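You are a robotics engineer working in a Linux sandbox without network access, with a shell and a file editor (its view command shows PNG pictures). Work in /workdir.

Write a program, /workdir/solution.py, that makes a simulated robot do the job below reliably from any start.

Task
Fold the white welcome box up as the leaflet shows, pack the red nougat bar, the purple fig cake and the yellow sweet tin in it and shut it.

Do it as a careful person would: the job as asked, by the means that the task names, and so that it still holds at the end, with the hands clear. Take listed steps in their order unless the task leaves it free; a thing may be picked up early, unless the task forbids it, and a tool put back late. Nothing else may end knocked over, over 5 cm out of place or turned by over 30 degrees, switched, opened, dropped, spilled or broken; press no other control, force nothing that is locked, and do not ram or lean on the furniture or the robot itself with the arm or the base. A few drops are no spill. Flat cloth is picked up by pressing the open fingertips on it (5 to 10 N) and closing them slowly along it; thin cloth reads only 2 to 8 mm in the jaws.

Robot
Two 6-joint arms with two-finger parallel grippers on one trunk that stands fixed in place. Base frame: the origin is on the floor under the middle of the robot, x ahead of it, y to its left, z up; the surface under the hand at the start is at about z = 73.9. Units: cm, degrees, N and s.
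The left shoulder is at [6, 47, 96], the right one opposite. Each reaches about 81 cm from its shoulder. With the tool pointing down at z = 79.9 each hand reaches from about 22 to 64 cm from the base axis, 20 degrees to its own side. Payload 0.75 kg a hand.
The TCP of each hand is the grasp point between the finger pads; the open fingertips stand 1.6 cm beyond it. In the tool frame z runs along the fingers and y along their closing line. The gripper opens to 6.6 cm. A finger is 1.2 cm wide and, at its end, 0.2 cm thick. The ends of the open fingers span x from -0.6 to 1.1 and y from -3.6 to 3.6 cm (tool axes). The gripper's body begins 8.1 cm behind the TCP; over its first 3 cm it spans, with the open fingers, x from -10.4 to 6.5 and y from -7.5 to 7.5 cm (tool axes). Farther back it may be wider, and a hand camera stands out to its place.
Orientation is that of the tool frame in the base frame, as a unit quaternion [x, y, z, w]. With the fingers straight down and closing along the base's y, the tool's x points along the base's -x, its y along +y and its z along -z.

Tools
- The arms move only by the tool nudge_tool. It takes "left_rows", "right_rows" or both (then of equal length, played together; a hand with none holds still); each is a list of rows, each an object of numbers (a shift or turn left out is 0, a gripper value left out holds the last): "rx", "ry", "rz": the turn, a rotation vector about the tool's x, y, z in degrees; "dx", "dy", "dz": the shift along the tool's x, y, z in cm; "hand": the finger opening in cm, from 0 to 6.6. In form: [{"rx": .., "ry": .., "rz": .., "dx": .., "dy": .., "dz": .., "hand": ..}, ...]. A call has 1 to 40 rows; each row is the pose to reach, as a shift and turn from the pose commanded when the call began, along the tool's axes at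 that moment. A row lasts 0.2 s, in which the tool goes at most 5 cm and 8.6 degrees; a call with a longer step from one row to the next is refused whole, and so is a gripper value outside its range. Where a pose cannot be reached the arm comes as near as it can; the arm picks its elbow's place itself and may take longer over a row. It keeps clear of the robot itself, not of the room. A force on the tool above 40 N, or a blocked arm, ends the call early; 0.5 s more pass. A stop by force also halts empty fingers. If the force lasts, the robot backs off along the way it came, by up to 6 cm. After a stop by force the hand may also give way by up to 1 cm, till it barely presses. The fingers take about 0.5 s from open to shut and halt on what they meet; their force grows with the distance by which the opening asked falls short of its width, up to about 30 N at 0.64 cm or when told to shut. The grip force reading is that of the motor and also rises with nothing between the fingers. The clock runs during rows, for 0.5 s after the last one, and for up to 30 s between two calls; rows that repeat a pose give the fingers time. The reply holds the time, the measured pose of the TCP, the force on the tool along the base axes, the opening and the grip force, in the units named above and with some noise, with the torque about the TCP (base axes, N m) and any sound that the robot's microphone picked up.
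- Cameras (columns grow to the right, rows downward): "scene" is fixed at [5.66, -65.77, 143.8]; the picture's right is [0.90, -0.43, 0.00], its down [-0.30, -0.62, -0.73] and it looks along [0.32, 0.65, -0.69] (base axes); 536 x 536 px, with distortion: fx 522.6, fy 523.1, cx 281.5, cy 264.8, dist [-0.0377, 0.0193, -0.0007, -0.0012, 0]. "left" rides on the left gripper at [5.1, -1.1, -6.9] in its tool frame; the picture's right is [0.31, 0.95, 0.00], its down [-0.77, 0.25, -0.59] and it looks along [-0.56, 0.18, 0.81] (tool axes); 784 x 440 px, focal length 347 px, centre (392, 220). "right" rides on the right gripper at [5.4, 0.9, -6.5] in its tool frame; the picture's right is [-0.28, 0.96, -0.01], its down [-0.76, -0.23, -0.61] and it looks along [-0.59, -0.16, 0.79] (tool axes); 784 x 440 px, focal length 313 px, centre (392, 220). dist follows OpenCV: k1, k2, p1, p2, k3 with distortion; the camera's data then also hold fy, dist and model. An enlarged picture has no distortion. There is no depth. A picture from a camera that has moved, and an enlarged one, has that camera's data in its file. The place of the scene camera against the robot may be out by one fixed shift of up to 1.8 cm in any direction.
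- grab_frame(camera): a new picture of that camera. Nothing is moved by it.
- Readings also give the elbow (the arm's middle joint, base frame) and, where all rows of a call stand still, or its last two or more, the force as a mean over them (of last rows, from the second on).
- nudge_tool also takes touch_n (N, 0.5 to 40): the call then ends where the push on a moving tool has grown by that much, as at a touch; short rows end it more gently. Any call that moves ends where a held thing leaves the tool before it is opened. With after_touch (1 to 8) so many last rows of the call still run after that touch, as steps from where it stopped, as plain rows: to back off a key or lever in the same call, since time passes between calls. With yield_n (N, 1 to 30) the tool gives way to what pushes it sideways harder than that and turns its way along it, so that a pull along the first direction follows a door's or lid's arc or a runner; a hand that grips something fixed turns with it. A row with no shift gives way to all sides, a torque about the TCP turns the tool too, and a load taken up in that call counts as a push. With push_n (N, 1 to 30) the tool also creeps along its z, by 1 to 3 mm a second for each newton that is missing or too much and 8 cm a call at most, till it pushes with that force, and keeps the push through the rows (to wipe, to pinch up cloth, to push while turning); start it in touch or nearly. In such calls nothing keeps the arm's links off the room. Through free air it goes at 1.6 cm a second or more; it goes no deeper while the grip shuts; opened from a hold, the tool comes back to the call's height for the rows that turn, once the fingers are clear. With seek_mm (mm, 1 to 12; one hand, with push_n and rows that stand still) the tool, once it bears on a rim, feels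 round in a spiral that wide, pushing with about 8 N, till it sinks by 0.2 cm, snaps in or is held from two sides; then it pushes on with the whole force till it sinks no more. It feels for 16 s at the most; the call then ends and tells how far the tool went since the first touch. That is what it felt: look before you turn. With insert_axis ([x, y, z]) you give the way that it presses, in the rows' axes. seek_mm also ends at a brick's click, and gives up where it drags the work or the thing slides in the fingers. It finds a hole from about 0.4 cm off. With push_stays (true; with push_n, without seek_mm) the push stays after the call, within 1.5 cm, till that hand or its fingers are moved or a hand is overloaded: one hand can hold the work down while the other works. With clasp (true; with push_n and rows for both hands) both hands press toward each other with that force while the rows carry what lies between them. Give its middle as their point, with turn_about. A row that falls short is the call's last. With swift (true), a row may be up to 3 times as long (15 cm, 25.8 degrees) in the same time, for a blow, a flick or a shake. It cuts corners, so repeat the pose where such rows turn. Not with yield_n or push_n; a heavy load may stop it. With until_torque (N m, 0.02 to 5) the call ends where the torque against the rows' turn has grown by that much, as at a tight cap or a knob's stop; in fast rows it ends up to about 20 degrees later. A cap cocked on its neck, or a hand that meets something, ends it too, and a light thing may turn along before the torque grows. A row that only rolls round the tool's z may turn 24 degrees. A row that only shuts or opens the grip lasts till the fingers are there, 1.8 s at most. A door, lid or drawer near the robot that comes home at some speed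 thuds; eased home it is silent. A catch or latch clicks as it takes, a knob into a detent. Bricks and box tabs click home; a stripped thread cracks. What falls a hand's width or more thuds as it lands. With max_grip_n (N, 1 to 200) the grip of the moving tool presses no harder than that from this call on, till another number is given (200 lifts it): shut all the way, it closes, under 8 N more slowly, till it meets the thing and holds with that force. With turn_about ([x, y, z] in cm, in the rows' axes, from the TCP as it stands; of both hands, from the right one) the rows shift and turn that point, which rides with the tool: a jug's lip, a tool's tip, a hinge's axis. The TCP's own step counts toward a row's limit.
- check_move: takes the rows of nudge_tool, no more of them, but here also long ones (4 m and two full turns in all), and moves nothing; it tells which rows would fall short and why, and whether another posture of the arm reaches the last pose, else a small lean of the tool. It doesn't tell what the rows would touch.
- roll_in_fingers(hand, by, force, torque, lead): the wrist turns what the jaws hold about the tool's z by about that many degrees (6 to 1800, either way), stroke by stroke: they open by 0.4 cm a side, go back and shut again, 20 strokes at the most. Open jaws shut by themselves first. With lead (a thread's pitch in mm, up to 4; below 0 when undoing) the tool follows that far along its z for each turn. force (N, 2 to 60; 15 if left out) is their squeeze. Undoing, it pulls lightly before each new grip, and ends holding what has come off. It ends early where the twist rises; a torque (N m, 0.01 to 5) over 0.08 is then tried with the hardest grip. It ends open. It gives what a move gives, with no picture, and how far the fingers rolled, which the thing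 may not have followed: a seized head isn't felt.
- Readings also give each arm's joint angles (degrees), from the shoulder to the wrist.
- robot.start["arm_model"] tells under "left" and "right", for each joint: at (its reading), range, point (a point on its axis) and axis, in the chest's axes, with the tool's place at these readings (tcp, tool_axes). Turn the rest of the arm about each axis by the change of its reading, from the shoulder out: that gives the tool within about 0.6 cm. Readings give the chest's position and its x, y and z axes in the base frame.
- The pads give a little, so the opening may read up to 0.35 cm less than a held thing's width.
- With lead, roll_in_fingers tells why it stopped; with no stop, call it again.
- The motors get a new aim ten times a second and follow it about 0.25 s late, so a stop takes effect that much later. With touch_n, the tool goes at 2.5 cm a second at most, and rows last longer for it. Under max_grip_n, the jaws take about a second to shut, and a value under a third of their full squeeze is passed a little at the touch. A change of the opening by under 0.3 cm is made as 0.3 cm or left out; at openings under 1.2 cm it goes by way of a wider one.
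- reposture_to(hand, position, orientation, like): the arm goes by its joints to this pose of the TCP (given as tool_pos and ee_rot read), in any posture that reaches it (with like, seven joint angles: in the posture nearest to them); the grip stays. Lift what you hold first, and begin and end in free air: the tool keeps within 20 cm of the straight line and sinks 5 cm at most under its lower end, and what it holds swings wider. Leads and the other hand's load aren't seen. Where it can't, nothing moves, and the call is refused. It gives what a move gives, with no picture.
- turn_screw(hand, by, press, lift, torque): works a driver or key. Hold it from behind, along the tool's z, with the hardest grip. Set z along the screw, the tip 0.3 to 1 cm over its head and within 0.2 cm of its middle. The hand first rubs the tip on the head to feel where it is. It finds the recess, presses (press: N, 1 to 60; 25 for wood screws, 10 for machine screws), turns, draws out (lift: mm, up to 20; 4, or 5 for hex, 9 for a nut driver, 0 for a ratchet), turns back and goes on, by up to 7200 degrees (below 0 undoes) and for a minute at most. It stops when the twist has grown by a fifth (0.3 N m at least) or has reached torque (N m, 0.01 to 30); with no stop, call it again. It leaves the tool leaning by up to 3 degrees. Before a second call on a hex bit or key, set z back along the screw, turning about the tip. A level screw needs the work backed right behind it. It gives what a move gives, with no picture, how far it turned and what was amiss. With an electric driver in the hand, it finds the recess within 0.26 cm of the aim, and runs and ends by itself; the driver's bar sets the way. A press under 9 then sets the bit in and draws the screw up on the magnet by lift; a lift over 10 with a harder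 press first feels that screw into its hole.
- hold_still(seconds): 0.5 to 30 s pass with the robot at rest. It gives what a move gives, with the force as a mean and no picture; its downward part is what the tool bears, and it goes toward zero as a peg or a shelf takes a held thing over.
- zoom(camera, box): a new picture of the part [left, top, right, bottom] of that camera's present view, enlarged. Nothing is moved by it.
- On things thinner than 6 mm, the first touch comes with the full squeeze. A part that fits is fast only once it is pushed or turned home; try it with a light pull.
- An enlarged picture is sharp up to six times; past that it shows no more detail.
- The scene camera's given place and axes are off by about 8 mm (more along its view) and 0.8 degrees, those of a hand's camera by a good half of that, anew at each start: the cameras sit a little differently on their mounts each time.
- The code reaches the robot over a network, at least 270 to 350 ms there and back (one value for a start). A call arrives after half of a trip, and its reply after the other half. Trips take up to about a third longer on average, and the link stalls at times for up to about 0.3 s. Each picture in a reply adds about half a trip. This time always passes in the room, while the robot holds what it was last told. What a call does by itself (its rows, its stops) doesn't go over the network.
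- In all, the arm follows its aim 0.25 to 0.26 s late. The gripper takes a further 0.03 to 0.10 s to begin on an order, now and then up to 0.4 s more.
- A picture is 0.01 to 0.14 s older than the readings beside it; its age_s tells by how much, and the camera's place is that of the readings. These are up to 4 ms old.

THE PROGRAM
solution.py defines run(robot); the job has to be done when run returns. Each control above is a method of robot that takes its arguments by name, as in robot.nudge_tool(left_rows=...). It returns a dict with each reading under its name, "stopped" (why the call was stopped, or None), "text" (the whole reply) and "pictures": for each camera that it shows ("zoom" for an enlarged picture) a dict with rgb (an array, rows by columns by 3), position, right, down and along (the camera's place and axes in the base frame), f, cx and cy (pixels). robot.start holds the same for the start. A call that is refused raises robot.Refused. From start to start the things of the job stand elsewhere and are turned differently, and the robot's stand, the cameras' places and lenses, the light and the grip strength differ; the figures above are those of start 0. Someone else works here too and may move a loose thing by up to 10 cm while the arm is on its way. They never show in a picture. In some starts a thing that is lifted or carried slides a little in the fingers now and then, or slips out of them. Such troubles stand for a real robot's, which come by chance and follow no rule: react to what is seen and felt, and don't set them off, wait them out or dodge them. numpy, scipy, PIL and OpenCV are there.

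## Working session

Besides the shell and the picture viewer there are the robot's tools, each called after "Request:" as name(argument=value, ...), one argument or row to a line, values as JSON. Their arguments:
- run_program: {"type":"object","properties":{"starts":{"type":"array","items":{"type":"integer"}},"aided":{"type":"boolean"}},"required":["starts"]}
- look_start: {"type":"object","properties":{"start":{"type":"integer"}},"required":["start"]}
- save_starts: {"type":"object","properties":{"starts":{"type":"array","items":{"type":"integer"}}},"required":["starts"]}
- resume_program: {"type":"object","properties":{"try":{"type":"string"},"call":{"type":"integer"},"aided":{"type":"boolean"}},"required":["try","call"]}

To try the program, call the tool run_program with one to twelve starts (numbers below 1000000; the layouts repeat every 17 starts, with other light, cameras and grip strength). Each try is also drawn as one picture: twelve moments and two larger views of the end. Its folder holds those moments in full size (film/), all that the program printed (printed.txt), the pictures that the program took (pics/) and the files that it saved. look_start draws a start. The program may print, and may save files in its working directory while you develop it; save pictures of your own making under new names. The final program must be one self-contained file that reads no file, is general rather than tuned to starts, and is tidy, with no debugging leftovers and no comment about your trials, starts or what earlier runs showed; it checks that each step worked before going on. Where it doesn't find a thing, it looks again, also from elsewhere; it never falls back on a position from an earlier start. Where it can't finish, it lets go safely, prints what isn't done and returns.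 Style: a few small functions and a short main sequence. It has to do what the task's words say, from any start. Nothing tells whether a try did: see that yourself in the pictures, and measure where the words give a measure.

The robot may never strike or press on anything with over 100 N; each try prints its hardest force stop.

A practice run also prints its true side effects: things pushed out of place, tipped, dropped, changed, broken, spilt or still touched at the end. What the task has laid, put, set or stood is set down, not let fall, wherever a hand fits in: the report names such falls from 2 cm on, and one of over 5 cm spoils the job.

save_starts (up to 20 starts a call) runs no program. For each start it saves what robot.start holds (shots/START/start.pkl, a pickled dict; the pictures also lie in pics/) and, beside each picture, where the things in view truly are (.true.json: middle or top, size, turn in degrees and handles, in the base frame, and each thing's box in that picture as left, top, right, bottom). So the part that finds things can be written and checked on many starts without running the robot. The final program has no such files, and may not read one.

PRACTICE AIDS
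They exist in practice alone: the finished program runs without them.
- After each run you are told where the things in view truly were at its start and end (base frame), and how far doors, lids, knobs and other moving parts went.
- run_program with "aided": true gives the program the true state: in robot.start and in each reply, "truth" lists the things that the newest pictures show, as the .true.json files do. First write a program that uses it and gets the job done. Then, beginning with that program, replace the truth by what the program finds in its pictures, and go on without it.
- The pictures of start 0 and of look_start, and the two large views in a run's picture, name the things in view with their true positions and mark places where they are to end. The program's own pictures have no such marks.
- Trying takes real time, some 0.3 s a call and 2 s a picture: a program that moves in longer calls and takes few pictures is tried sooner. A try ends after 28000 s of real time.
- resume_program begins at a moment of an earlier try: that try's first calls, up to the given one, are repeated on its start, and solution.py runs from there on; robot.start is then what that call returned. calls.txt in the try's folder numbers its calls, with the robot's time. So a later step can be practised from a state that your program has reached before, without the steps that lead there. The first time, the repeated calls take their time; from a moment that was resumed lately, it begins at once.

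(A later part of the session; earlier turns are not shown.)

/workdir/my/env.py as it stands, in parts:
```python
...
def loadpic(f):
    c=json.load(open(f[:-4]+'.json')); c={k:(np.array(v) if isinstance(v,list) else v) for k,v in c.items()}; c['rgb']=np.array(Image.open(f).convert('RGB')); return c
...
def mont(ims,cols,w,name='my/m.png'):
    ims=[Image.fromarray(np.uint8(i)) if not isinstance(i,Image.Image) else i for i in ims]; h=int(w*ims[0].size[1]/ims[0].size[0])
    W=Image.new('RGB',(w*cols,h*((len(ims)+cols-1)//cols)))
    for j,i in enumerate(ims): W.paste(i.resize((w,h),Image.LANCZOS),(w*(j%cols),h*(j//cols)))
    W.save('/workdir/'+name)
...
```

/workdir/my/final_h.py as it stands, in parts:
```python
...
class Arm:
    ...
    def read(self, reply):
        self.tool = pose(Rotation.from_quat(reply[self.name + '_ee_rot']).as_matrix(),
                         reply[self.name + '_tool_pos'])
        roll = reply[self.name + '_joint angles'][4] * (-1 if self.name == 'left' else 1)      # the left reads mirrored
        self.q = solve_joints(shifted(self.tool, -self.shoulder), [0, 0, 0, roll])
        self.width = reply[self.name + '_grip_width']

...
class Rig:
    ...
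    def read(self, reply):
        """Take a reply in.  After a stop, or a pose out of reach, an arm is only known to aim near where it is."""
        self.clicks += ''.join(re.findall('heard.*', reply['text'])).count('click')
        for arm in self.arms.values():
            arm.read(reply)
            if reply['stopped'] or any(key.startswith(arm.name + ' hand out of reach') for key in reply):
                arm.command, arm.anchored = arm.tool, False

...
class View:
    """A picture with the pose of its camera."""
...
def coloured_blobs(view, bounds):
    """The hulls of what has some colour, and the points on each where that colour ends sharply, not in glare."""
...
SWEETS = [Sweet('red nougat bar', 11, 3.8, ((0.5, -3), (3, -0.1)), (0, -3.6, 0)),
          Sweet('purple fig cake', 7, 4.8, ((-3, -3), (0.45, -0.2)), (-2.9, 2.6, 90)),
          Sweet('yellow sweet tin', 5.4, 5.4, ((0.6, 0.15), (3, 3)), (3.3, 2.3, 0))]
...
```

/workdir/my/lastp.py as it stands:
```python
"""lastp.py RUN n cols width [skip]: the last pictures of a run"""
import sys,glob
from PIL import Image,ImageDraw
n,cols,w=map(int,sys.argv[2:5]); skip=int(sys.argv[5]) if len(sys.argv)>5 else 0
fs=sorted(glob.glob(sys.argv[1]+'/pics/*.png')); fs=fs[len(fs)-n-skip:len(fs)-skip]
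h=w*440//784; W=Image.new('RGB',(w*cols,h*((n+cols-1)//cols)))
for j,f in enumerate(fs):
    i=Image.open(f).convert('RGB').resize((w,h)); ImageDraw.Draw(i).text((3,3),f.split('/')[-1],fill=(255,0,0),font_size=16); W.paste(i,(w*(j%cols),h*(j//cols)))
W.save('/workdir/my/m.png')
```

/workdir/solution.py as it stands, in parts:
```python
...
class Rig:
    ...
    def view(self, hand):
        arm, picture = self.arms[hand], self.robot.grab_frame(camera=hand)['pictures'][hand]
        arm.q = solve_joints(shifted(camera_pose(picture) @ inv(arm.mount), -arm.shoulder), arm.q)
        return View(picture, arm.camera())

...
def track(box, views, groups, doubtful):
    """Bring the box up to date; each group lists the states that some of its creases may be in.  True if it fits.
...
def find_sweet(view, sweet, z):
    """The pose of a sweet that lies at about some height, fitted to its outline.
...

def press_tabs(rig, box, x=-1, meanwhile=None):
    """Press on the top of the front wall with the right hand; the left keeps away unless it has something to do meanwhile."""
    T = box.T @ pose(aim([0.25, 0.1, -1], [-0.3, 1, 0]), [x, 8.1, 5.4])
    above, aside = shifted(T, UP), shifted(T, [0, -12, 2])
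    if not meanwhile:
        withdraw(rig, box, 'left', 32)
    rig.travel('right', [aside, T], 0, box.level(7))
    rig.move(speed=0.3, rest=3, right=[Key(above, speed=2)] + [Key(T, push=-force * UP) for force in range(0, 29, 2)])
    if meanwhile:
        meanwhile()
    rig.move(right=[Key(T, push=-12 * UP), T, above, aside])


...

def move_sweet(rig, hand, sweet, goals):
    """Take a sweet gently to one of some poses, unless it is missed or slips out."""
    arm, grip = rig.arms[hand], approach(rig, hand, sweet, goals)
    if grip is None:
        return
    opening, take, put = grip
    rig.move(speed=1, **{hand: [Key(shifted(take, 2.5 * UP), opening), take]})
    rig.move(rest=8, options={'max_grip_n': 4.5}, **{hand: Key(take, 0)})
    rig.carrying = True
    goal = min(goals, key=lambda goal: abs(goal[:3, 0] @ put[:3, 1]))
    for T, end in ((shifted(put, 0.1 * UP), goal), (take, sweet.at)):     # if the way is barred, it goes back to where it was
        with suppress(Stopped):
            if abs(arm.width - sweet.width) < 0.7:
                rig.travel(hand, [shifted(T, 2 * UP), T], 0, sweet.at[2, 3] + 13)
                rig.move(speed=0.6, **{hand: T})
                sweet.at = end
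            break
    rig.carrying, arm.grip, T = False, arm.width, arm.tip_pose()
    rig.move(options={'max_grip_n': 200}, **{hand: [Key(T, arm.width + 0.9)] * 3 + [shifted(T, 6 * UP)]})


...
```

View /workdir/my/m1.png

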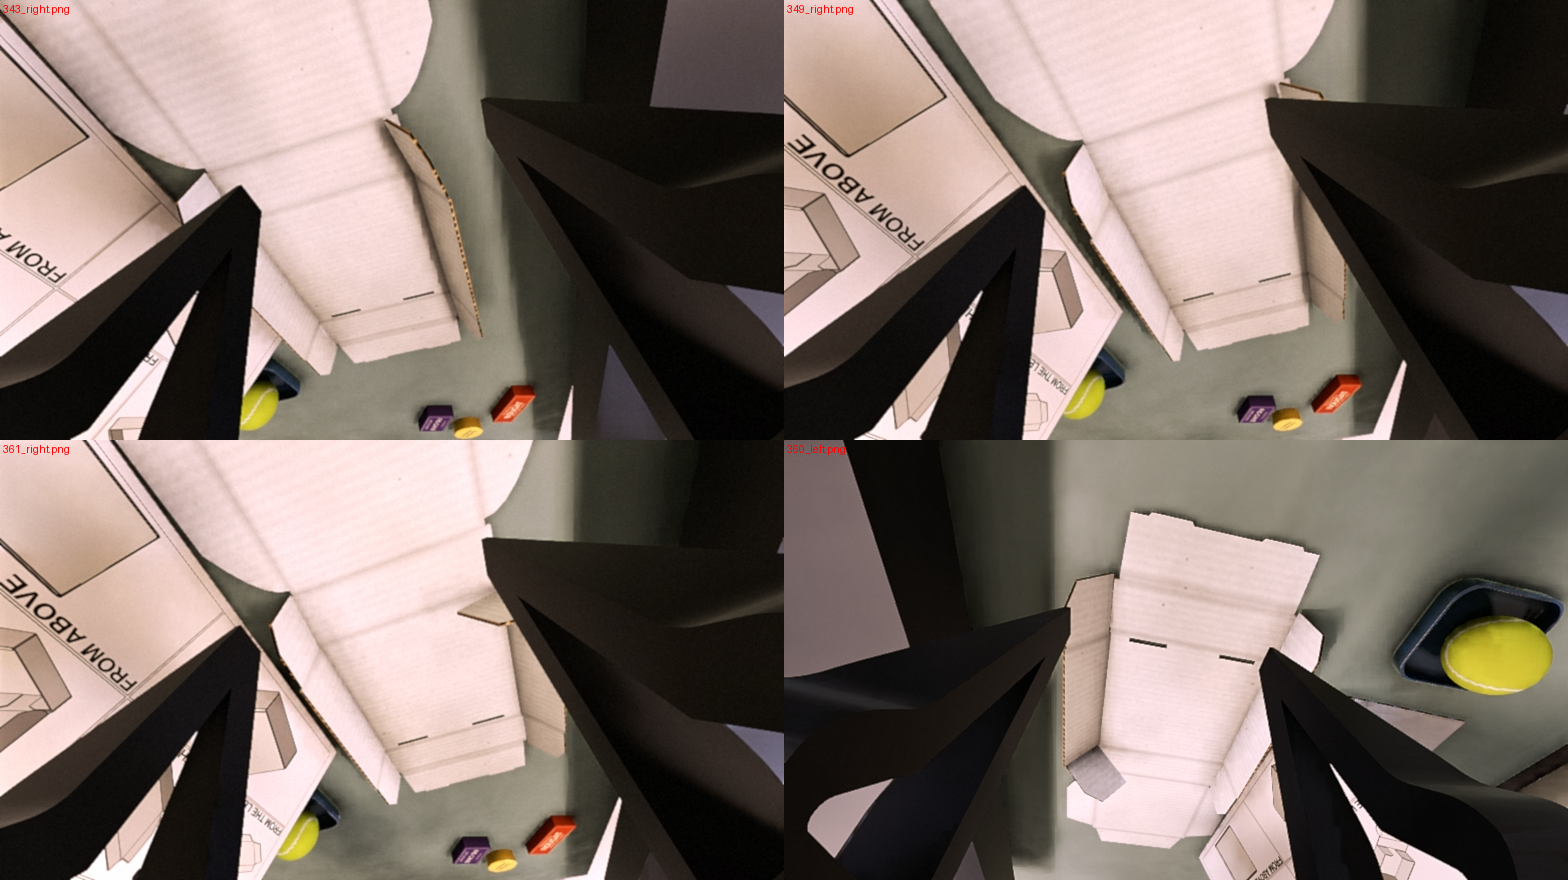

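```bash
cd /workdir && cat src/d_see.py | sed -n 1,125p
```

```text
# ---------------------------------------------------------------- seeing

def camera_pose(picture):
    U, _, V = np.linalg.svd(np.c_[picture['right'], picture['down'], picture['along']])
    return pose(U @ V, picture['position'])


def sample(image, pixels):
    return cv2.remap(image, np.float32(pixels - 0.5), None, cv2.INTER_LINEAR, borderMode=cv2.BORDER_REPLICATE)


class View:
    """A picture with the pose of its camera."""

    def __init__(self, picture, T):
        self.T, self.f, self.centre = T, picture['f'], np.array([picture['cx'], picture['cy']])
        self.rgb = cv2.GaussianBlur(np.float32(picture['rgb']), (0, 0), 0.7)
        self.rgb *= max(125 / (1 + np.percentile(self.rgb.max(2), 80)), 1)      # a dark picture is brightened
        self.size = np.array(self.rgb.shape[1::-1])
        r, g, b = np.moveaxis(np.log(self.rgb + 25), 2, 0)
        self.green = g - (r + b) / 2
        self.tint = np.dstack([r - b, self.green])
        self.white = (r + b) / 2 - np.clip(self.green, -0.15, 0.3)
        black = np.uint8((self.rgb.max(2) < 60) & (abs(self.green + 0.03) < 0.12))
        self.robot = cv2.dilate(cv2.morphologyEx(black, cv2.MORPH_OPEN, np.ones((15, 15))), np.ones((7, 7))) > 0

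    def project(self, points, T=None):
        d = apply(inv(self.T if T is None else T), points)
        return self.centre + self.f * d[..., :2] / np.maximum(d[..., 2:], 1e-3)

    def on_plane(self, pixels, z):
        rays = np.c_[(pixels - self.centre) / self.f, np.ones(len(pixels))] @ self.T[:3, :3].T
        return self.T[:3, 3] + rays * ((z - self.T[2, 3]) / np.minimum(rays[:, 2:], -0.05))

    def shows(self, pixels):
        """Whether pixels lie in the picture and off the robot's own black parts."""
        inside = (abs(pixels - self.size / 2) < self.size / 2 - 3).all(-1)
        u, v = np.moveaxis(np.where(inside[..., None], pixels, 0).astype(int), -1, 0)
        return inside & ~self.robot[v, u]

    def edge_pixels(self, frames, which, T=None):
        """Where edge points lie in the picture, and their outward normals there."""
        at, along, out = (self.project(edge_points(frames, which, 0.05 * d), T)
                          for d in (0, EDGE_TANGENT[which], EDGE_NORMAL[which]))
        normal = (along - at)[:, ::-1] * [1, -1]
        normal /= norm(normal, axis=1)[:, None] + 1e-9
        return at, normal * np.sign(np.sum(normal * (out - at), 1))[:, None]

    def find_edges(self, pixels, normals, reach):
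        """How far along each normal the white ends, and how clearly."""
        s = np.arange(-1.5 * reach - 1.5, 1.5 * reach + 1.6, 0.5)
        profile = sample(self.white, pixels[:, None] + normals[:, None] * s[:, None])
        drop, s = (profile[:, :-4] - profile[:, 4:]) / 2, s[3:-3]
        before, here, after = drop[:, :-2], drop[:, 1:-1], drop[:, 2:]
        peak = (here > before) & (here >= after)
        best = np.arange(len(pixels)), (np.minimum(here, 0.12) * peak * np.exp(-0.5 * (s / reach) ** 2)).argmax(1)
        fine = np.clip((before - after)[best] / ((before - 2 * here + after)[best] - 1e-9), -1, 1) / 4
        return s[best[1]] + fine, np.clip((here[best] - 0.025) / 0.04, 0, 1) * peak[best]

    def edge_maps(self, blur):
        """For 16 directions, how near each pixel is to an edge where the white ends in that direction."""
        smooth = cv2.GaussianBlur(self.white, (0, 0), 0.8)
        gx, gy = cv2.Sobel(smooth, -1, 1, 0) / 8, cv2.Sobel(smooth, -1, 0, 1) / 8
        slope = np.hypot(gx, gy) + 1e-6
        strength = np.clip((slope - 0.015) / 0.04, 0, 1) * ~self.robot
        maps = [np.float32(strength * (gx * cos(a) + gy * sin(a) < -0.9 * slope)) for a in np.arange(16) * 22.5]
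        return np.array([cv2.GaussianBlur(cv2.dilate(m, np.ones((2 * blur - 1,) * 2)), (0, 0), blur) for m in maps])

    def edge_match(self, maps, pixels, normals):
        shown = self.shows(pixels)
        u, v = np.moveaxis(np.where(shown[..., None], pixels, 0).astype(int), -1, 0)
        return maps[np.round(atan2(normals[..., 1], normals[..., 0]) / 22.5).astype(int) % 16, v, u] * shown, shown

    def silhouette(self, frames, without=()):
        """Where the box, bar some panels, covers the picture at a quarter of its size."""
        mask = np.zeros(self.size[::-1] // 4, np.uint8)
        for i, panel in enumerate(PANELS.values()):
            if i not in without:
                corners = self.project(apply(frames[i], [(*corner, 0) for corner in panel[3]]))
                cv2.fillPoly(mask, [np.int32(np.clip(2 * corners - 4, -1e5, 1e5))], 1, shift=3)
        return mask

    def card_map(self, silhouette):
        """1 where the picture has the colour found in a silhouette, -1 where it has another."""
        r, g, b = np.log(cv2.split(cv2.resize(self.rgb + 5, None, None, 0.25, 0.25, cv2.INTER_AREA)))
        tint, free = np.dstack([(r - b) / 3, g - (r + b) / 2]), ~self.robot[2::4, 2::4]
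        on, around = free & (silhouette > 0), free & (cv2.dilate(silhouette, np.ones((41, 41))) > silhouette)
        if not (on.any() and around.any()):
            return 0 * r
        unlike = norm(tint - np.median(tint[on], 0), axis=2)
        return np.clip(2.4 - 4 * unlike / max(np.percentile(unlike[around], 75), 0.1), -1, 1) * free


def fit_edges(views, model, x, spread, reaches=(12, 9, 7, 5, 4, 3, 2, 1.5, 1.5)):
    """Fit model(x) = (panel frames, camera poses) to the cut edges in the views, x being 0 +- spread beforehand.

    Returns x, its information matrix and the share of the edges in sight that fit."""
    prior = np.diag(1 / np.asarray(spread, float) ** 2)
    for reach in reaches:
        frames, cameras = model(x)
        nudged = [model(x + 0.01 * d) for d in np.eye(len(x))]
        J, found = [np.zeros((0, len(x)))], [np.zeros((2, 0))]
        for i, view in enumerate(views):
            which = edges_in_sight(frames, cameras[i][:3, 3])
            which = which[view.shows(view.project(edge_points(frames, which), cameras[i]))]
            if len(which):
                at, normal = view.edge_pixels(frames, which, cameras[i])
                J.append(np.transpose([np.sum((view.project(edge_points(F, which), C[i]) - at) * normal, 1) / 0.01
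                                       for F, C in nudged]))
                found.append(view.find_edges(at, normal, reach))
        J, (miss, clear) = np.vstack(J), np.hstack(found)
        step = np.zeros(len(x))
        for _ in range(5):
            weight = clear / (1 + ((miss - J @ step) * 2.5 / reach) ** 2) ** 2 / (reach / 2) ** 2
            information = J.T @ (J * weight[:, None])
            step = np.linalg.solve(information + prior, J.T @ (weight * miss) - prior @ x)
        x = x + step
    return x, information, np.sum((clear > 0.5) & (abs(miss - J @ step) < 1.3)) / max(len(miss), 200)


def find_blank(view, z):
    """Rough pose of the flat blank: its shape is matched to what is white, with green table around it."""
    grid = np.stack([*np.mgrid[-30:110:0.5, -85:75:0.5], np.full((280, 320), z)], -1)
    pixels = view.project(grid)
    known = view.shows(pixels) & (grid[..., 0] > 17) & (norm(grid[..., :2] - view.T[:2, 3], axis=2) < 60)
```

```bash
cd /workdir && python3 my/lastp.py runs/103_start555555 9 3 560 1
```

```text
(no output)
```

View /workdir/my/m.png

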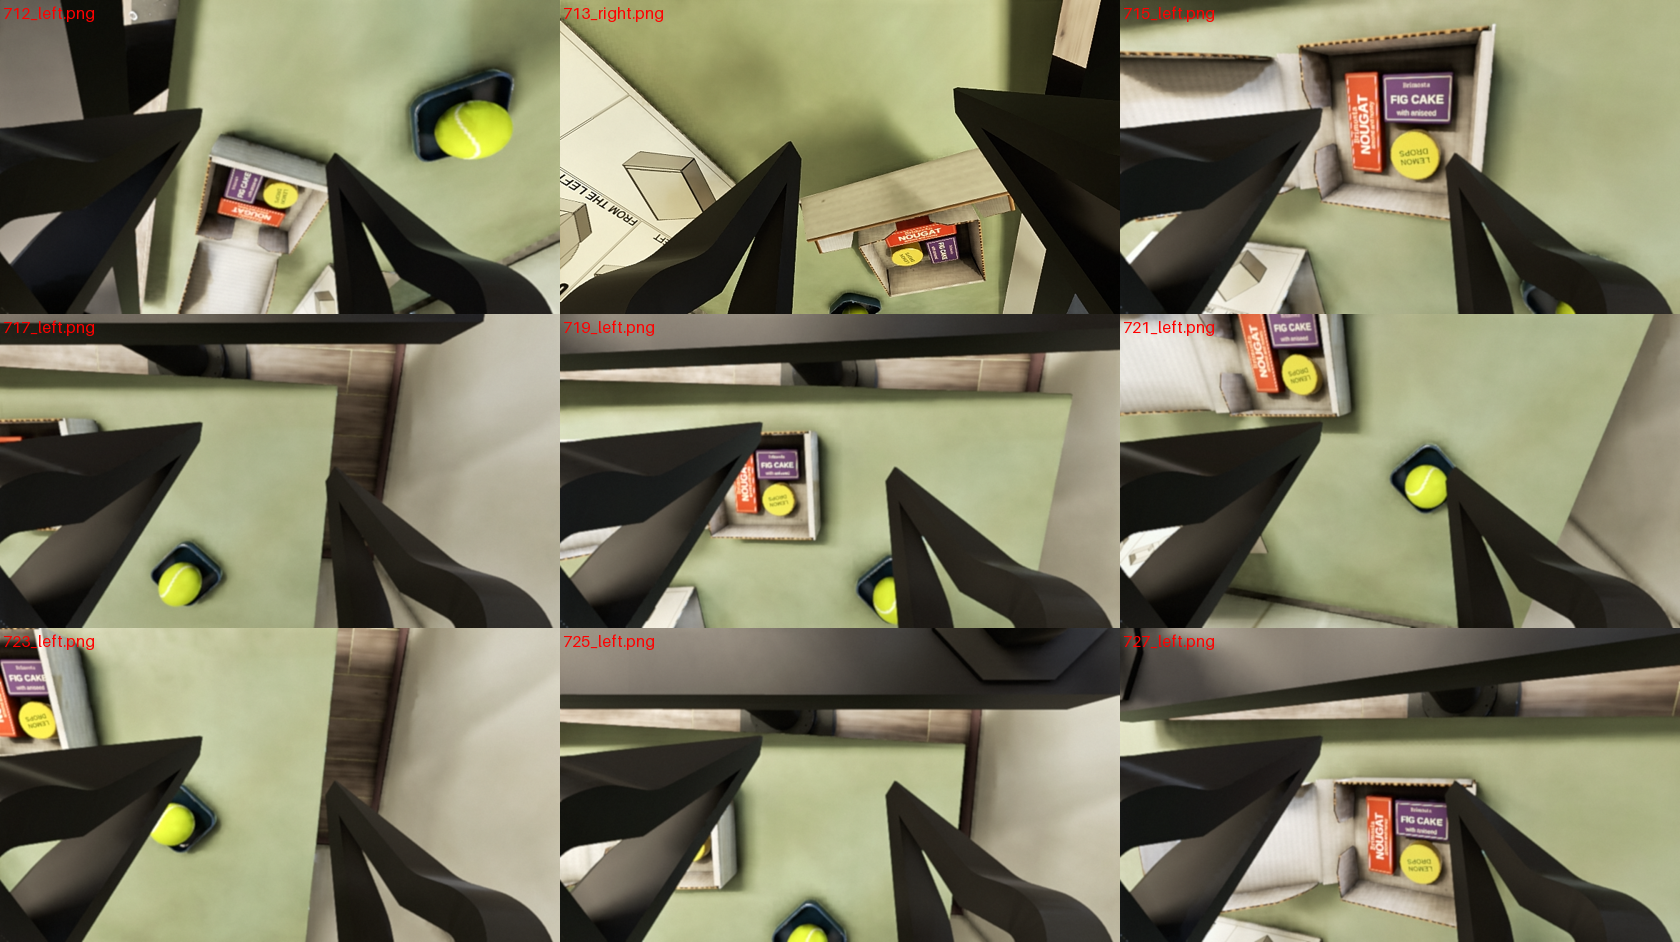

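```bash
cd /workdir; cat my/swev.py; cat my/fs2.py; cat > my/t5.py <<'E'
exec(open('/workdir/my/env.py').read())
rows=[]
for d in sorted(_g.glob('runs/10[0-3]_start*')+_g.glob('runs/09[157]_start*')+_g.glob('runs/079_start*')):
    if 'Stopped' in open(d+'/printed.txt').read() and '555555' not in d: continue
    fs=sorted(_g.glob(d+'/pics/*.png')); k=max(i for i in range(len(fs)-1) if 'left' in fs[i] and 'left' in fs[i+1])
    f=fs[k] if '555555' not in d else d+'/pics/715_left.png'
    v=View(loadpic(f),np.eye(4)); t=v.tint[60:330,280:520]; y=t[...,0]+t[...,1]*1.5
    m=cv2.erode(np.uint8(y>0.75*np.percentile(y,98.5)),np.ones((5,5)))>0
    tin=np.median(t[m],0); red=t[...,0]-1.5*t[...,1]; bar=np.median(t[red>np.percentile(red,97)],0); pu=-t[...,0]*.7-t[...,1]; cake=np.median(t[pu>np.percentile(pu,97)],0)
    rows.append((d[5:],tin,np.median(v.tint[20:120,600:760].reshape(-1,2),0),bar,cake))
rows.sort(key=lambda r:r[1][0])
for r in rows[:8]+rows[-3:]: print(r[0],'tin',r[1],'table',r[2],'bar',r[3],'cake',r[4])
for i,n in enumerate(('tin','table','bar','cake')): print(n,np.percentile([r[i+1] for r in rows],[0,5,50,95,100],0).T.ravel())
E
python3 my/t5.py
```

```text
exec(open('/workdir/my/env.py').read())
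log=lambda *a:None
for d in sys.argv[1:]:
    z=loadck(d+'/ck_0.pkl')[1].T[2,3]-HALF if _g.glob(d+'/ck_0.pkl') else 74.5
    V=[v for v in loadviews(d) if v[1]=='left']; c=0;N=0; o=''
    old={}; src=open(d+'/solution.py').read(); exec(src[:src.index('# ---- development')],old); old['log']=log
    for n,h,f,T in V[4:]:
        v=View(loadpic(f),T)
        for s in SWEETS:
            a,b=find_sweet(v,s,z,.4),old['find_sweet'](v,s,z,.4)
            c+=a is not None; N+=b is not None
            if (a is None)!=(b is None): o+=f' {n}{s.name[0]}{"+" if b is None else "-"}'
    print(d,c,N,o)
import sys
exec(open('/workdir/my/env.py').read())
np.set_printoptions(precision=1,suppress=True)
z,V=pickle.load(open(sys.argv[1]+'/left.pkl','rb')); s=SWEETS[int(sys.argv[2])]
for f,T in V[-int(sys.argv[3]):]:
    print(f[-12:],T[:3,3]-[0,0,z],T[:3,2],end=' '); r=find_sweet(View(loadpic(f),T),s,z)
    if r is not None: s.at=r
    else: print('  none')
102_start657 tin [0.7  0.27] table [-0.01  0.05] bar [ 0.9  -0.33] cake [-0.16 -0.41]
100_start639 tin [0.75 0.37] table [0.18 0.12] bar [ 1.11 -0.28] cake [-0.07 -0.38]
103_start664 tin [0.79 0.38] table [0.14 0.14] bar [ 1.06 -0.3 ] cake [-0.03 -0.34]
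100_start633 tin [0.81 0.33] table [-0.02  0.09] bar [ 1.06 -0.27] cake [-0.21 -0.43]
103_start663 tin [0.82 0.4 ] table [0.01 0.18] bar [ 1.14 -0.23] cake [-0.15 -0.34]
091_start408 tin [0.82 0.36] table [0.03 0.15] bar [ 1.02 -0.39] cake [-0.14 -0.46]
097_start614 tin [0.84 0.41] table [0.1  0.11] bar [ 1.02 -0.26] cake [-0.08 -0.35]
103_start867530 tin [0.84 0.35] table [0.16 0.05] bar [ 1.26 -0.32] cake [-0.05 -0.43]
091_start403 tin [1.3  0.47] table [0.15 0.16] bar [ 1.45 -0.32] cake [-0.07 -0.44]
091_start400 tin [1.32 0.49] table [0.21 0.2 ] bar [ 1.3  -0.46] cake [-0.08 -0.44]
102_start660 tin [1.36 0.55] table [0.23 0.14] bar [ 1.37 -0.23] cake [ 0.05 -0.36]
tin [0.7  0.82 1.02 1.27 1.36 0.27 0.33 0.41 0.52 0.56]
table [-0.02  0.03  0.16  0.29  0.35 -0.03  0.05  0.14  0.2   0.23]
bar [ 0.9   0.99  1.18  1.45  1.67 -0.61 -0.49 -0.33 -0.16 -0.13]
cake [-0.21 -0.17 -0.05  0.06  0.09 -0.5  -0.46 -0.4  -0.33 -0.29]
```

```bash
cd /workdir && sed "s/^log=lambda.*/log=lambda *a:None if str(a[0])[0]=='~' and not (len(files)<14 and 'sweet' in a[0]) else print(*a)/" my/rp2.py > my/rp3.py; python3 my/rp3.py runs/103_start555555 555555 729 2>&1 | grep -v '^  \|Trace' | tail -62
```

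```text
prise wing- [0. 0. 0.] w 0.2 0.0 
see s/574_left.png 0.71 [40.17 -4.95 73.81] 0.9 {'wing-': 42}
over wing- 130  2.025616938527396 [0.7, 0.8, 0.8]
see /582_right.png 0.58 [40.4  -4.76 73.81] 1.4 {'wing-': 70}
see s/591_left.png 0.66 [40.36 -5.09 73.81] 0.2 {}
over wing- 176  2.0326035079843354 [0.7, 0.8, 0.8]
see /600_right.png 0.64 [40.49 -4.92 73.81] 0.5 {'wing-': 99}
see s/609_left.png 0.7 [32.5  -4.65 73.81] 0.3 {}
over wing+ 176  2.0003003218881807 [0.7, 0.8, 0.8]
see s/619_left.png 0.59 [32.56 -4.54 73.81] 0.0 {'wing+': 95}
see s/640_left.png 0.59 [36.41 -1.35 73.81] -0.5 {}
lid up 
see s/644_left.png 0.6 [37.12 -0.72 73.81] 0.8 {'back': 32, 'lid': 3}
see s/647_left.png 0.57 [37.13 -0.72 73.81] 0.9 {}
packed red nougat bar 36.83
take red nougat bar [32.89 32.13] [ 0.14 -0.09  0.06] -> [37.27 -4.32]
gripped 3.8 0.1 [ 0. -0.  0.]
see s/666_left.png 0.59 [37.15 -0.72 73.81] 0.9 {}
packed red nougat bar 0.24
see s/672_left.png 0.59 [37.15 -0.74 73.81] 0.9 {}
packed purple fig cake 38.43
take purple fig cake [32.79 39.85] [-0.08 -0.   -0.15] -> [34.21  1.81]
gripped 4.8 0.1 [-0.  0.  0.]
see s/691_left.png 0.56 [37.08 -0.67 73.81] 1.0 {}
packed purple fig cake 0.34
see s/698_left.png 0.57 [37.08 -0.66 73.81] 1.0 {}
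~  sweet red nougat bar [37.1  -4.46 -0.06  2.72] 0.09 0.79
~  sweet purple fig cake [34.06  1.57  0.52 90.75] 0.03 0.69
~  sweet yellow sweet tin [ 50.9   24.02   9.   138.94] 0.18 1.05
~  sweet yellow sweet tin [ 43.14  30.46   0.09 202.89] 0.24 1.03
packed yellow sweet tin 28.92
~  sweet yellow sweet tin [54.17 23.37  4.72 96.94] 0.29 0.48
~  sweet yellow sweet tin [43.25 30.59 -0.03 96.75] 0.06 0.88
take yellow sweet tin [43.14 30.46] [ 0.11  0.13 -0.03] -> [40.34  1.7 ]
gripped 5.4 0.1 [ 0. -0.  0.]
see s/715_left.png 0.56 [37.1  -0.69 73.81] 1.1 {}
~  sweet red nougat bar [37.08 -4.52  0.    2.13] 0.2 0.62
~  sweet purple fig cake [34.05  1.57  0.53 90.83] 0.04 0.67
~  sweet yellow sweet tin [39.27  1.58  2.5  76.19] 0.31 0.89
~  sweet yellow sweet tin [ 51.    23.94   8.81 184.66] 0.2 1.01
~  sweet red nougat bar [37.04 -4.63  0.01  4.54] 0.4 0.44
~  sweet purple fig cake [34.22  1.08  0.03 91.37] 0.19 0.65
~  sweet yellow sweet tin [58.44 20.08  0.04  6.52] 1.27 0.58
~  sweet yellow sweet tin [39.23  1.93  2.97 73.34] 0.61 1.05
~  sweet red nougat bar [37.04 -4.53  0.    3.14] 0.44 0.53
~  sweet purple fig cake [34.42  1.32 -0.   93.28] 0.12 0.39
~  sweet yellow sweet tin [53.21 20.84  8.51  1.61] 0.06 0.84
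~  sweet yellow sweet tin [40.05  3.    3.76 67.99] 0.36 1.0
~  sweet red nougat bar [ 36.66  -4.74   0.01 208.47] 0.44 0.19
~  sweet purple fig cake [31.15 -2.07 -0.   96.36] 0.56 0.29
~  sweet purple fig cake [ 32.16 -14.11 -12.97  82.01] 1.41 0.81
~  sweet yellow sweet tin [ 53.83  23.72   7.78 153.5 ] 0.15 0.69
~  sweet yellow sweet tin [39.7  -0.25  0.03 80.29] 0.76 1.04
~  sweet yellow sweet tin [56.96 20.12  0.01 88.36] 0.64 0.46
~  sweet red nougat bar [36.95 -4.56  0.08  2.79] 0.15 0.73
~  sweet purple fig cake [34.91  0.76  0.02 93.65] 0.38 0.38
~  sweet yellow sweet tin [ 39.65   1.35   1.18 124.16] 0.67 1.06
~  sweet red nougat bar [37.17 -4.54 -0.    3.52] 0.25 0.57
~  sweet purple fig cake [34.02  0.96 -0.47 91.16] 0.08 0.74
~  sweet yellow sweet tin [39.82  2.57  3.75 82.27] 0.26 0.92
~  sweet yellow sweet tin [ 57.18  21.97   0.   -67.11] 2.27 0.83
Failed: the yellow sweet tin cannot be found
```

```bash
cd /workdir && cat > my/t6.py <<'E'
exec(open('/workdir/my/env.py').read())
ims=[]
for n in (715,719,727):
    v=View(loadpic(f'runs/103_start555555/pics/{n}_left.png'),np.eye(4)); s=SWEETS[2]
    hull,rim=min(coloured_blobs(v,s.colour),key=lambda h:abs(h[0].mean(0)[0]-380)); c=hull.mean(0).astype(int)-70
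    im=cv2.resize(np.uint8(np.clip(v.rgb,0,255))[c[1]:c[1]+140,c[0]:c[0]+140],None,None,3,3)
    seeds=cv2.resize(cv2.inRange(v.tint,*s.colour)[c[1]:c[1]+140,c[0]:c[0]+140],None,None,3,3)
    cv2.polylines(im,[np.int32((hull-c+.5)*3)],True,(0,0,255),1)
    for p in rim: cv2.circle(im,tuple(np.int32((p-c)*3).tolist()),1,(0,255,255),-1)
    ims+=[im,np.dstack([seeds]*3)]
mont(ims[::2]+ims[1::2],3,420)
E
python3 my/t6.py; cat my/sv2.py
```

```text
"""sv2.py RUNDIR START: calibrated left views of an unaided try (first survey only) -> RUNDIR/left.pkl"""
import sys
exec(open('/workdir/my/env.py').read())
DRY=True; d,start=sys.argv[1:3]
S=pickle.load(open(f'shots/{start}/start.pkl','rb'))
files=[f for f in sorted(_g.glob(f'/workdir/{d}/pics/*.png')) if '/000_' not in f]
class R:
    start=S; Refused=KeyError
    def grab_frame(s,camera):
        f=files.pop(0); assert camera in f,(f,camera); return {'pictures':{camera:loadpic(f)}}
def send(rig,rows,options={}):
    for h in rows: a=rig.arms[h]; a.q=a.goal
Rig.send=send; Rig.anchor=lambda *a:None; keep=lambda *a:None; log=lambda *a:None
rig=Rig(R())
class Done(BaseException): pass
def clear_table(rig,z): raise Done(z)
try: get_ready(rig)
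except Done as e: z=e.args[0]
out=[(f,picview(rig,f).T) for f in files if 'left' in f]
pickle.dump((z,out),open(d+'/left.pkl','wb')); print(z,len(out))
```

View /workdir/my/m.png

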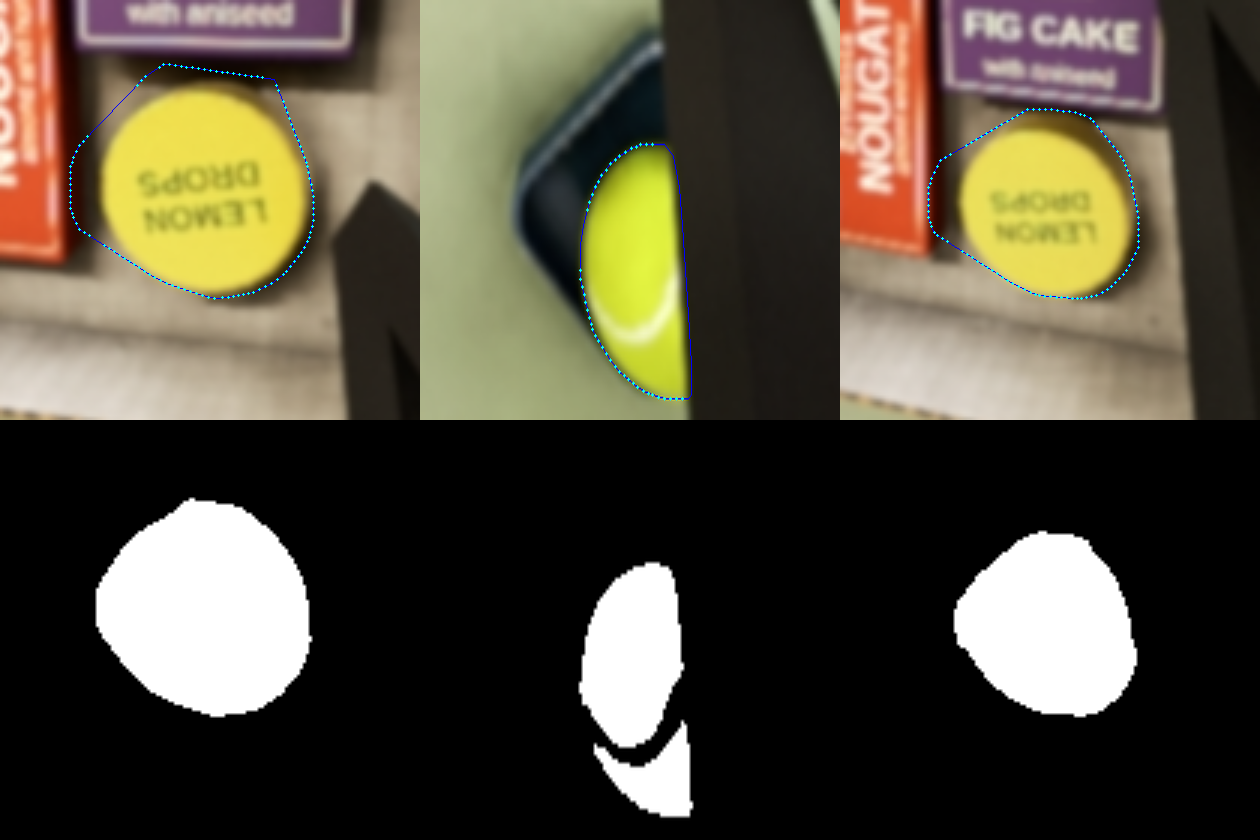

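Request:
save_starts(
  starts=[630,631,632,633,634,636,637,638,639,640,650,651,652,653,654,655,656,657,658,659],
)

```text
shots/630: start.pkl, pics/000_scene.true.json, pics/000_right.true.json, pics/000_left.true.json
shots/631: start.pkl, pics/000_scene.true.json, pics/000_right.true.json, pics/000_left.true.json
shots/632: start.pkl, pics/000_scene.true.json, pics/000_right.true.json, pics/000_left.true.json
shots/633: start.pkl, pics/000_scene.true.json, pics/000_right.true.json, pics/000_left.true.json
shots/634: start.pkl, pics/000_scene.true.json, pics/000_right.true.json, pics/000_left.true.json
shots/636: start.pkl, pics/000_scene.true.json, pics/000_right.true.json, pics/000_left.true.json
shots/637: start.pkl, pics/000_scene.true.json, pics/000_right.true.json, pics/000_left.true.json
shots/638: start.pkl, pics/000_scene.true.json, pics/000_right.true.json, pics/000_left.true.json
shots/639: start.pkl, pics/000_scene.true.json, pics/000_right.true.json, pics/000_left.true.json
shots/640: start.pkl, pics/000_scene.true.json, pics/000_right.true.json, pics/000_left.true.json
shots/650: start.pkl, pics/000_scene.true.json, pics/000_right.true.json, pics/000_left.true.json
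shots/651: start.pkl, pics/000_scene.true.json, pics/000_right.true.json, pics/000_left.true.json
shots/652: start.pkl, pics/000_scene.true.json, pics/000_right.true.json, pics/000_left.true.json
shots/653: start.pkl, pics/000_scene.true.json, pics/000_right.true.json, pics/000_left.true.json
shots/654: start.pkl, pics/000_scene.true.json, pics/000_right.true.json, pics/000_left.true.json
shots/655: start.pkl, pics/000_scene.true.json, pics/000_right.true.json, pics/000_left.true.json
shots/656: start.pkl, pics/000_scene.true.json, pics/000_right.true.json, pics/000_left.true.json
shots/657: start.pkl, pics/000_scene.true.json, pics/000_right.true.json, pics/000_left.true.json
shots/658: start.pkl, pics/000_scene.true.json, pics/000_right.true.json, pics/000_left.true.json
shots/659: start.pkl, pics/000_scene.true.json, pics/000_right.true.json, pics/000_left.true.json
```

Request:
save_starts(
  starts=[660,661,662,663,664,665,666,7014,23456,90017,314159,867530],
)

```text
shots/660: start.pkl, pics/000_scene.true.json, pics/000_right.true.json, pics/000_left.true.json
shots/661: start.pkl, pics/000_scene.true.json, pics/000_right.true.json, pics/000_left.true.json
shots/662: start.pkl, pics/000_scene.true.json, pics/000_right.true.json, pics/000_left.true.json
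shots/663: start.pkl, pics/000_scene.true.json, pics/000_right.true.json, pics/000_left.true.json
shots/664: start.pkl, pics/000_scene.true.json, pics/000_right.true.json, pics/000_left.true.json
shots/665: start.pkl, pics/000_scene.true.json, pics/000_right.true.json, pics/000_left.true.json
shots/666: start.pkl, pics/000_scene.true.json, pics/000_right.true.json, pics/000_left.true.json
shots/7014: start.pkl, pics/000_scene.true.json, pics/000_right.true.json, pics/000_left.true.json
shots/23456: start.pkl, pics/000_scene.true.json, pics/000_right.true.json, pics/000_left.true.json
shots/90017: start.pkl, pics/000_scene.true.json, pics/000_right.true.json, pics/000_left.true.json
shots/314159: start.pkl, pics/000_scene.true.json, pics/000_right.true.json, pics/000_left.true.json
shots/867530: start.pkl, pics/000_scene.true.json, pics/000_right.true.json, pics/000_left.true.json
```

```bash
cd /workdir && cat > my/rec.py <<'E'
"""rec.py RUNDIR..: replay unaided tries with their own code; record track() and find_sweet() calls -> RUNDIR/rec.pkl"""
import sys,glob,json,pickle,inspect,numpy as np,cv2,multiprocessing as mp
from PIL import Image
cv2.setNumThreads(1)
def loadpic(f):
    c=json.load(open(f[:-4]+'.json')); c={k:(np.array(v) if isinstance(v,list) else v) for k,v in c.items()}; c['rgb']=np.array(Image.open(f).convert('RGB')); c['file']=f; return c
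def work(d):
    G={}; exec(open(d+'/solution.py').read(),G); S=pickle.load(open(f"shots/{d.split('start')[1]}/start.pkl",'rb'))
    files=[f for f in sorted(glob.glob(d+'/pics/*.png')) if '/000_' not in f]; T,W=[],[]
    class R:
        start=S; Refused=KeyError
        def grab_frame(s,camera):
            assert camera in files[0],(files[0],camera); return {'pictures':{camera:loadpic(files.pop(0))}}
    def frames():
        f=sys._getframe(1)
        while f: yield f; f=f.f_back
    def send(rig,rows,options={}):
        for h in rows:
            a=rig.arms[h]; a.q=a.goal; a.grip=rows[h][-1][1]; a.width=max(a.grip,.2)
            for f in frames():
                if f.f_code.co_name=='move_sweet': a.width=max(a.width,f.f_locals['sweet'].width)
                if f.f_code.co_name=='press_tabs': rig.clicks+=1
    G['Rig'].send=send; G['Rig'].anchor=lambda *a:None
    init=G['View'].__init__
    def vi(s,p,T): init(s,p,T); s.file=p['file']
    G['View'].__init__=vi; track,fit,find=G['track'],G['fit_box'],G['find_sweet']; sh=[0]
    def fb(*a): sh[0]=fit(*a); return sh[0]
    def tr(box,views,groups,doubt):
        b=box.T,dict(box.folds); ok=track(box,views,groups,doubt)
        T.append(dict(d=d,V=[(v.file,v.T) for v in views],before=b,groups=groups,ok=ok,share=sh[0],after=(box.T,dict(box.folds)),by=sys._getframe(2).f_code.co_name)); return ok
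    def fs(view,sweet,z):
        r=find(view,sweet,z); W.append(dict(d=d,V=(view.file,view.T),i=G['SWEETS'].index(sweet),at=sweet.at,z=z,r=r,by=sys._getframe(1).f_code.co_name)); return r
    G.update(track=tr,fit_box=fb,find_sweet=fs,print=lambda *a:None); e=''
    try: G['run'](R())
    except Exception as x: e=repr(x)[:80]
    pickle.dump((T,W),open(d+'/rec.pkl','wb')); print(d,len(T),len(W),'left over',len(files),e,flush=True)
with mp.Pool(2) as p: p.map(work,sys.argv[1:],1)
E
OMP_NUM_THREADS=1 OPENBLAS_NUM_THREADS=1 python3 my/rec.py runs/103_start* runs/100_start* runs/102_start* > my/rec.log 2>&1; cat my/rec.log
```

```text
Still running in the background as job /tmp/bash_jobs.1000/169767bd4533 (pid 22838).
```

```bash
cd /workdir; cat /tmp/bash_jobs.1000/169767bd4533/rc 2>/dev/null; tail -20 my/rec.log; ls runs | tail -40; cat my/rec.py; cat my/env.py
```

```text
runs/103_start314159 55 62 left over 0 
runs/103_start23456 60 49 left over 0 
runs/103_start51234 28 19 left over 0 
runs/103_start555555 52 90 left over 0 
runs/103_start662 64 59 left over 0 
runs/103_start663 59 69 left over 0 
runs/103_start664 55 69 left over 0 
runs/103_start665 60 70 left over 0 
runs/103_start666 60 69 left over 0 
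runs/103_start7014 55 69 left over 0 
runs/103_start867530 55 92 left over 0 
runs/100_start630 0 43 left over 105 AssertionError(('runs/100_start630/pics/123_left.png', 'right'))
runs/103_start90017 58 69 left over 0 
099_start605
099_start607
099_start619
099_start620
100_start630
100_start631
100_start632
100_start633
100_start634
100_start635
100_start636
100_start637
100_start638
100_start639
100_start640
100_start641
102_start650
102_start651
102_start652
102_start653
102_start654
102_start655
102_start656
102_start657
102_start658
102_start659
102_start660
102_start661
103_start23456
103_start314159
103_start51234
103_start555555
103_start662
103_start663
103_start664
103_start665
103_start666
103_start7014
103_start867530
103_start90017
"""rec.py RUNDIR..: replay unaided tries with their own code; record track() and find_sweet() calls -> RUNDIR/rec.pkl"""
import sys,glob,json,pickle,inspect,numpy as np,cv2,multiprocessing as mp
from PIL import Image
cv2.setNumThreads(1)
def loadpic(f):
    c=json.load(open(f[:-4]+'.json')); c={k:(np.array(v) if isinstance(v,list) else v) for k,v in c.items()}; c['rgb']=np.array(Image.open(f).convert('RGB')); c['file']=f; return c
def work(d):
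    G={}; exec(open(d+'/solution.py').read(),G); S=pickle.load(open(f"shots/{d.split('start')[1]}/start.pkl",'rb'))
    files=[f for f in sorted(glob.glob(d+'/pics/*.png')) if '/000_' not in f]; T,W=[],[]
    class R:
        start=S; Refused=KeyError
        def grab_frame(s,camera):
            assert camera in files[0],(files[0],camera); return {'pictures':{camera:loadpic(files.pop(0))}}
    def frames():
        f=sys._getframe(1)
        while f: yield f; f=f.f_back
    def send(rig,rows,options={}):
        for h in rows:
            a=rig.arms[h]; a.q=a.goal; a.grip=rows[h][-1][1]; a.width=max(a.grip,.2)
            for f in frames():
                if f.f_code.co_name=='move_sweet': a.width=max(a.width,f.f_locals['sweet'].width)
                if f.f_code.co_name=='press_tabs': rig.clicks+=1
    G['Rig'].send=send; G['Rig'].anchor=lambda *a:None
    init=G['View'].__init__
    def vi(s,p,T): init(s,p,T); s.file=p['file']
    G['View'].__init__=vi; track,fit,find=G['track'],G['fit_box'],G['find_sweet']; sh=[0]
    def fb(*a): sh[0]=fit(*a); return sh[0]
    def tr(box,views,groups,doubt):
        b=box.T,dict(box.folds); ok=track(box,views,groups,doubt)
        T.append(dict(d=d,V=[(v.file,v.T) for v in views],before=b,groups=groups,ok=ok,share=sh[0],after=(box.T,dict(box.folds)),by=sys._getframe(2).f_code.co_name)); return ok
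    def fs(view,sweet,z):
        r=find(view,sweet,z); W.append(dict(d=d,V=(view.file,view.T),i=G['SWEETS'].index(sweet),at=sweet.at,z=z,r=r,by=sys._getframe(1).f_code.co_name)); return r
    G.update(track=tr,fit_box=fb,find_sweet=fs,print=lambda *a:None); e=''
    try: G['run'](R())
    except Exception as x: e=repr(x)[:80]
    pickle.dump((T,W),open(d+'/rec.pkl','wb')); print(d,len(T),len(W),'left over',len(files),e,flush=True)
with mp.Pool(2) as p: p.map(work,sys.argv[1:],1)
import glob as _g
exec(compile(''.join(open(f).read() for f in sorted(_g.glob('/workdir/src/*.py')))+open('/workdir/my/dev.py').read(),'/workdir/solution.py','exec'))
log=print
import json
from PIL import Image
def loadpic(f):
    c=json.load(open(f[:-4]+'.json')); c={k:(np.array(v) if isinstance(v,list) else v) for k,v in c.items()}; c['rgb']=np.array(Image.open(f).convert('RGB')); return c
class _S: pass
SPY=_S()
def loadck(f): return _U(open(f,'rb')).load()[2]
def loadviews(d):
    """(call, hand, picture, camera pose) of a run"""
    pics={}
    for f in sorted(_g.glob(d+'/pics/*.json')):
        c=json.load(open(f)); pics.setdefault(tuple(np.round(c['position'],2)),[]).append(f[:-5]+'.png')
    for k in pics: pics[k]=[f for f in pics[k] if '/000_' not in f]
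    out=[]
    for l in open(d+'/views.txt'):
        w=l.split(); v=np.array(w[2:],float); fs=pics.get(tuple(np.round(v[1:4],2)))
        if fs: out.append((int(w[0]),w[1],fs.pop(0),np.r_[v[4:].reshape(3,4),[[0,0,0,1]]]))
    return out
def mont(ims,cols,w,name='my/m.png'):
    ims=[Image.fromarray(np.uint8(i)) if not isinstance(i,Image.Image) else i for i in ims]; h=int(w*ims[0].size[1]/ims[0].size[0])
    W=Image.new('RGB',(w*cols,h*((len(ims)+cols-1)//cols)))
    for j,i in enumerate(ims): W.paste(i.resize((w,h),Image.LANCZOS),(w*(j%cols),h*(j//cols)))
    W.save('/workdir/'+name)
def picview(rig,f):
    """a view from a picture file, with a rig's calibration"""
    p=loadpic(f); arm=rig.arms['left' if 'left' in f else 'right']
    arm.q=solve_joints(shifted(camera_pose(p)@inv(arm.mount),-arm.shoulder),np.zeros(6)); return View(p,arm.camera())
```

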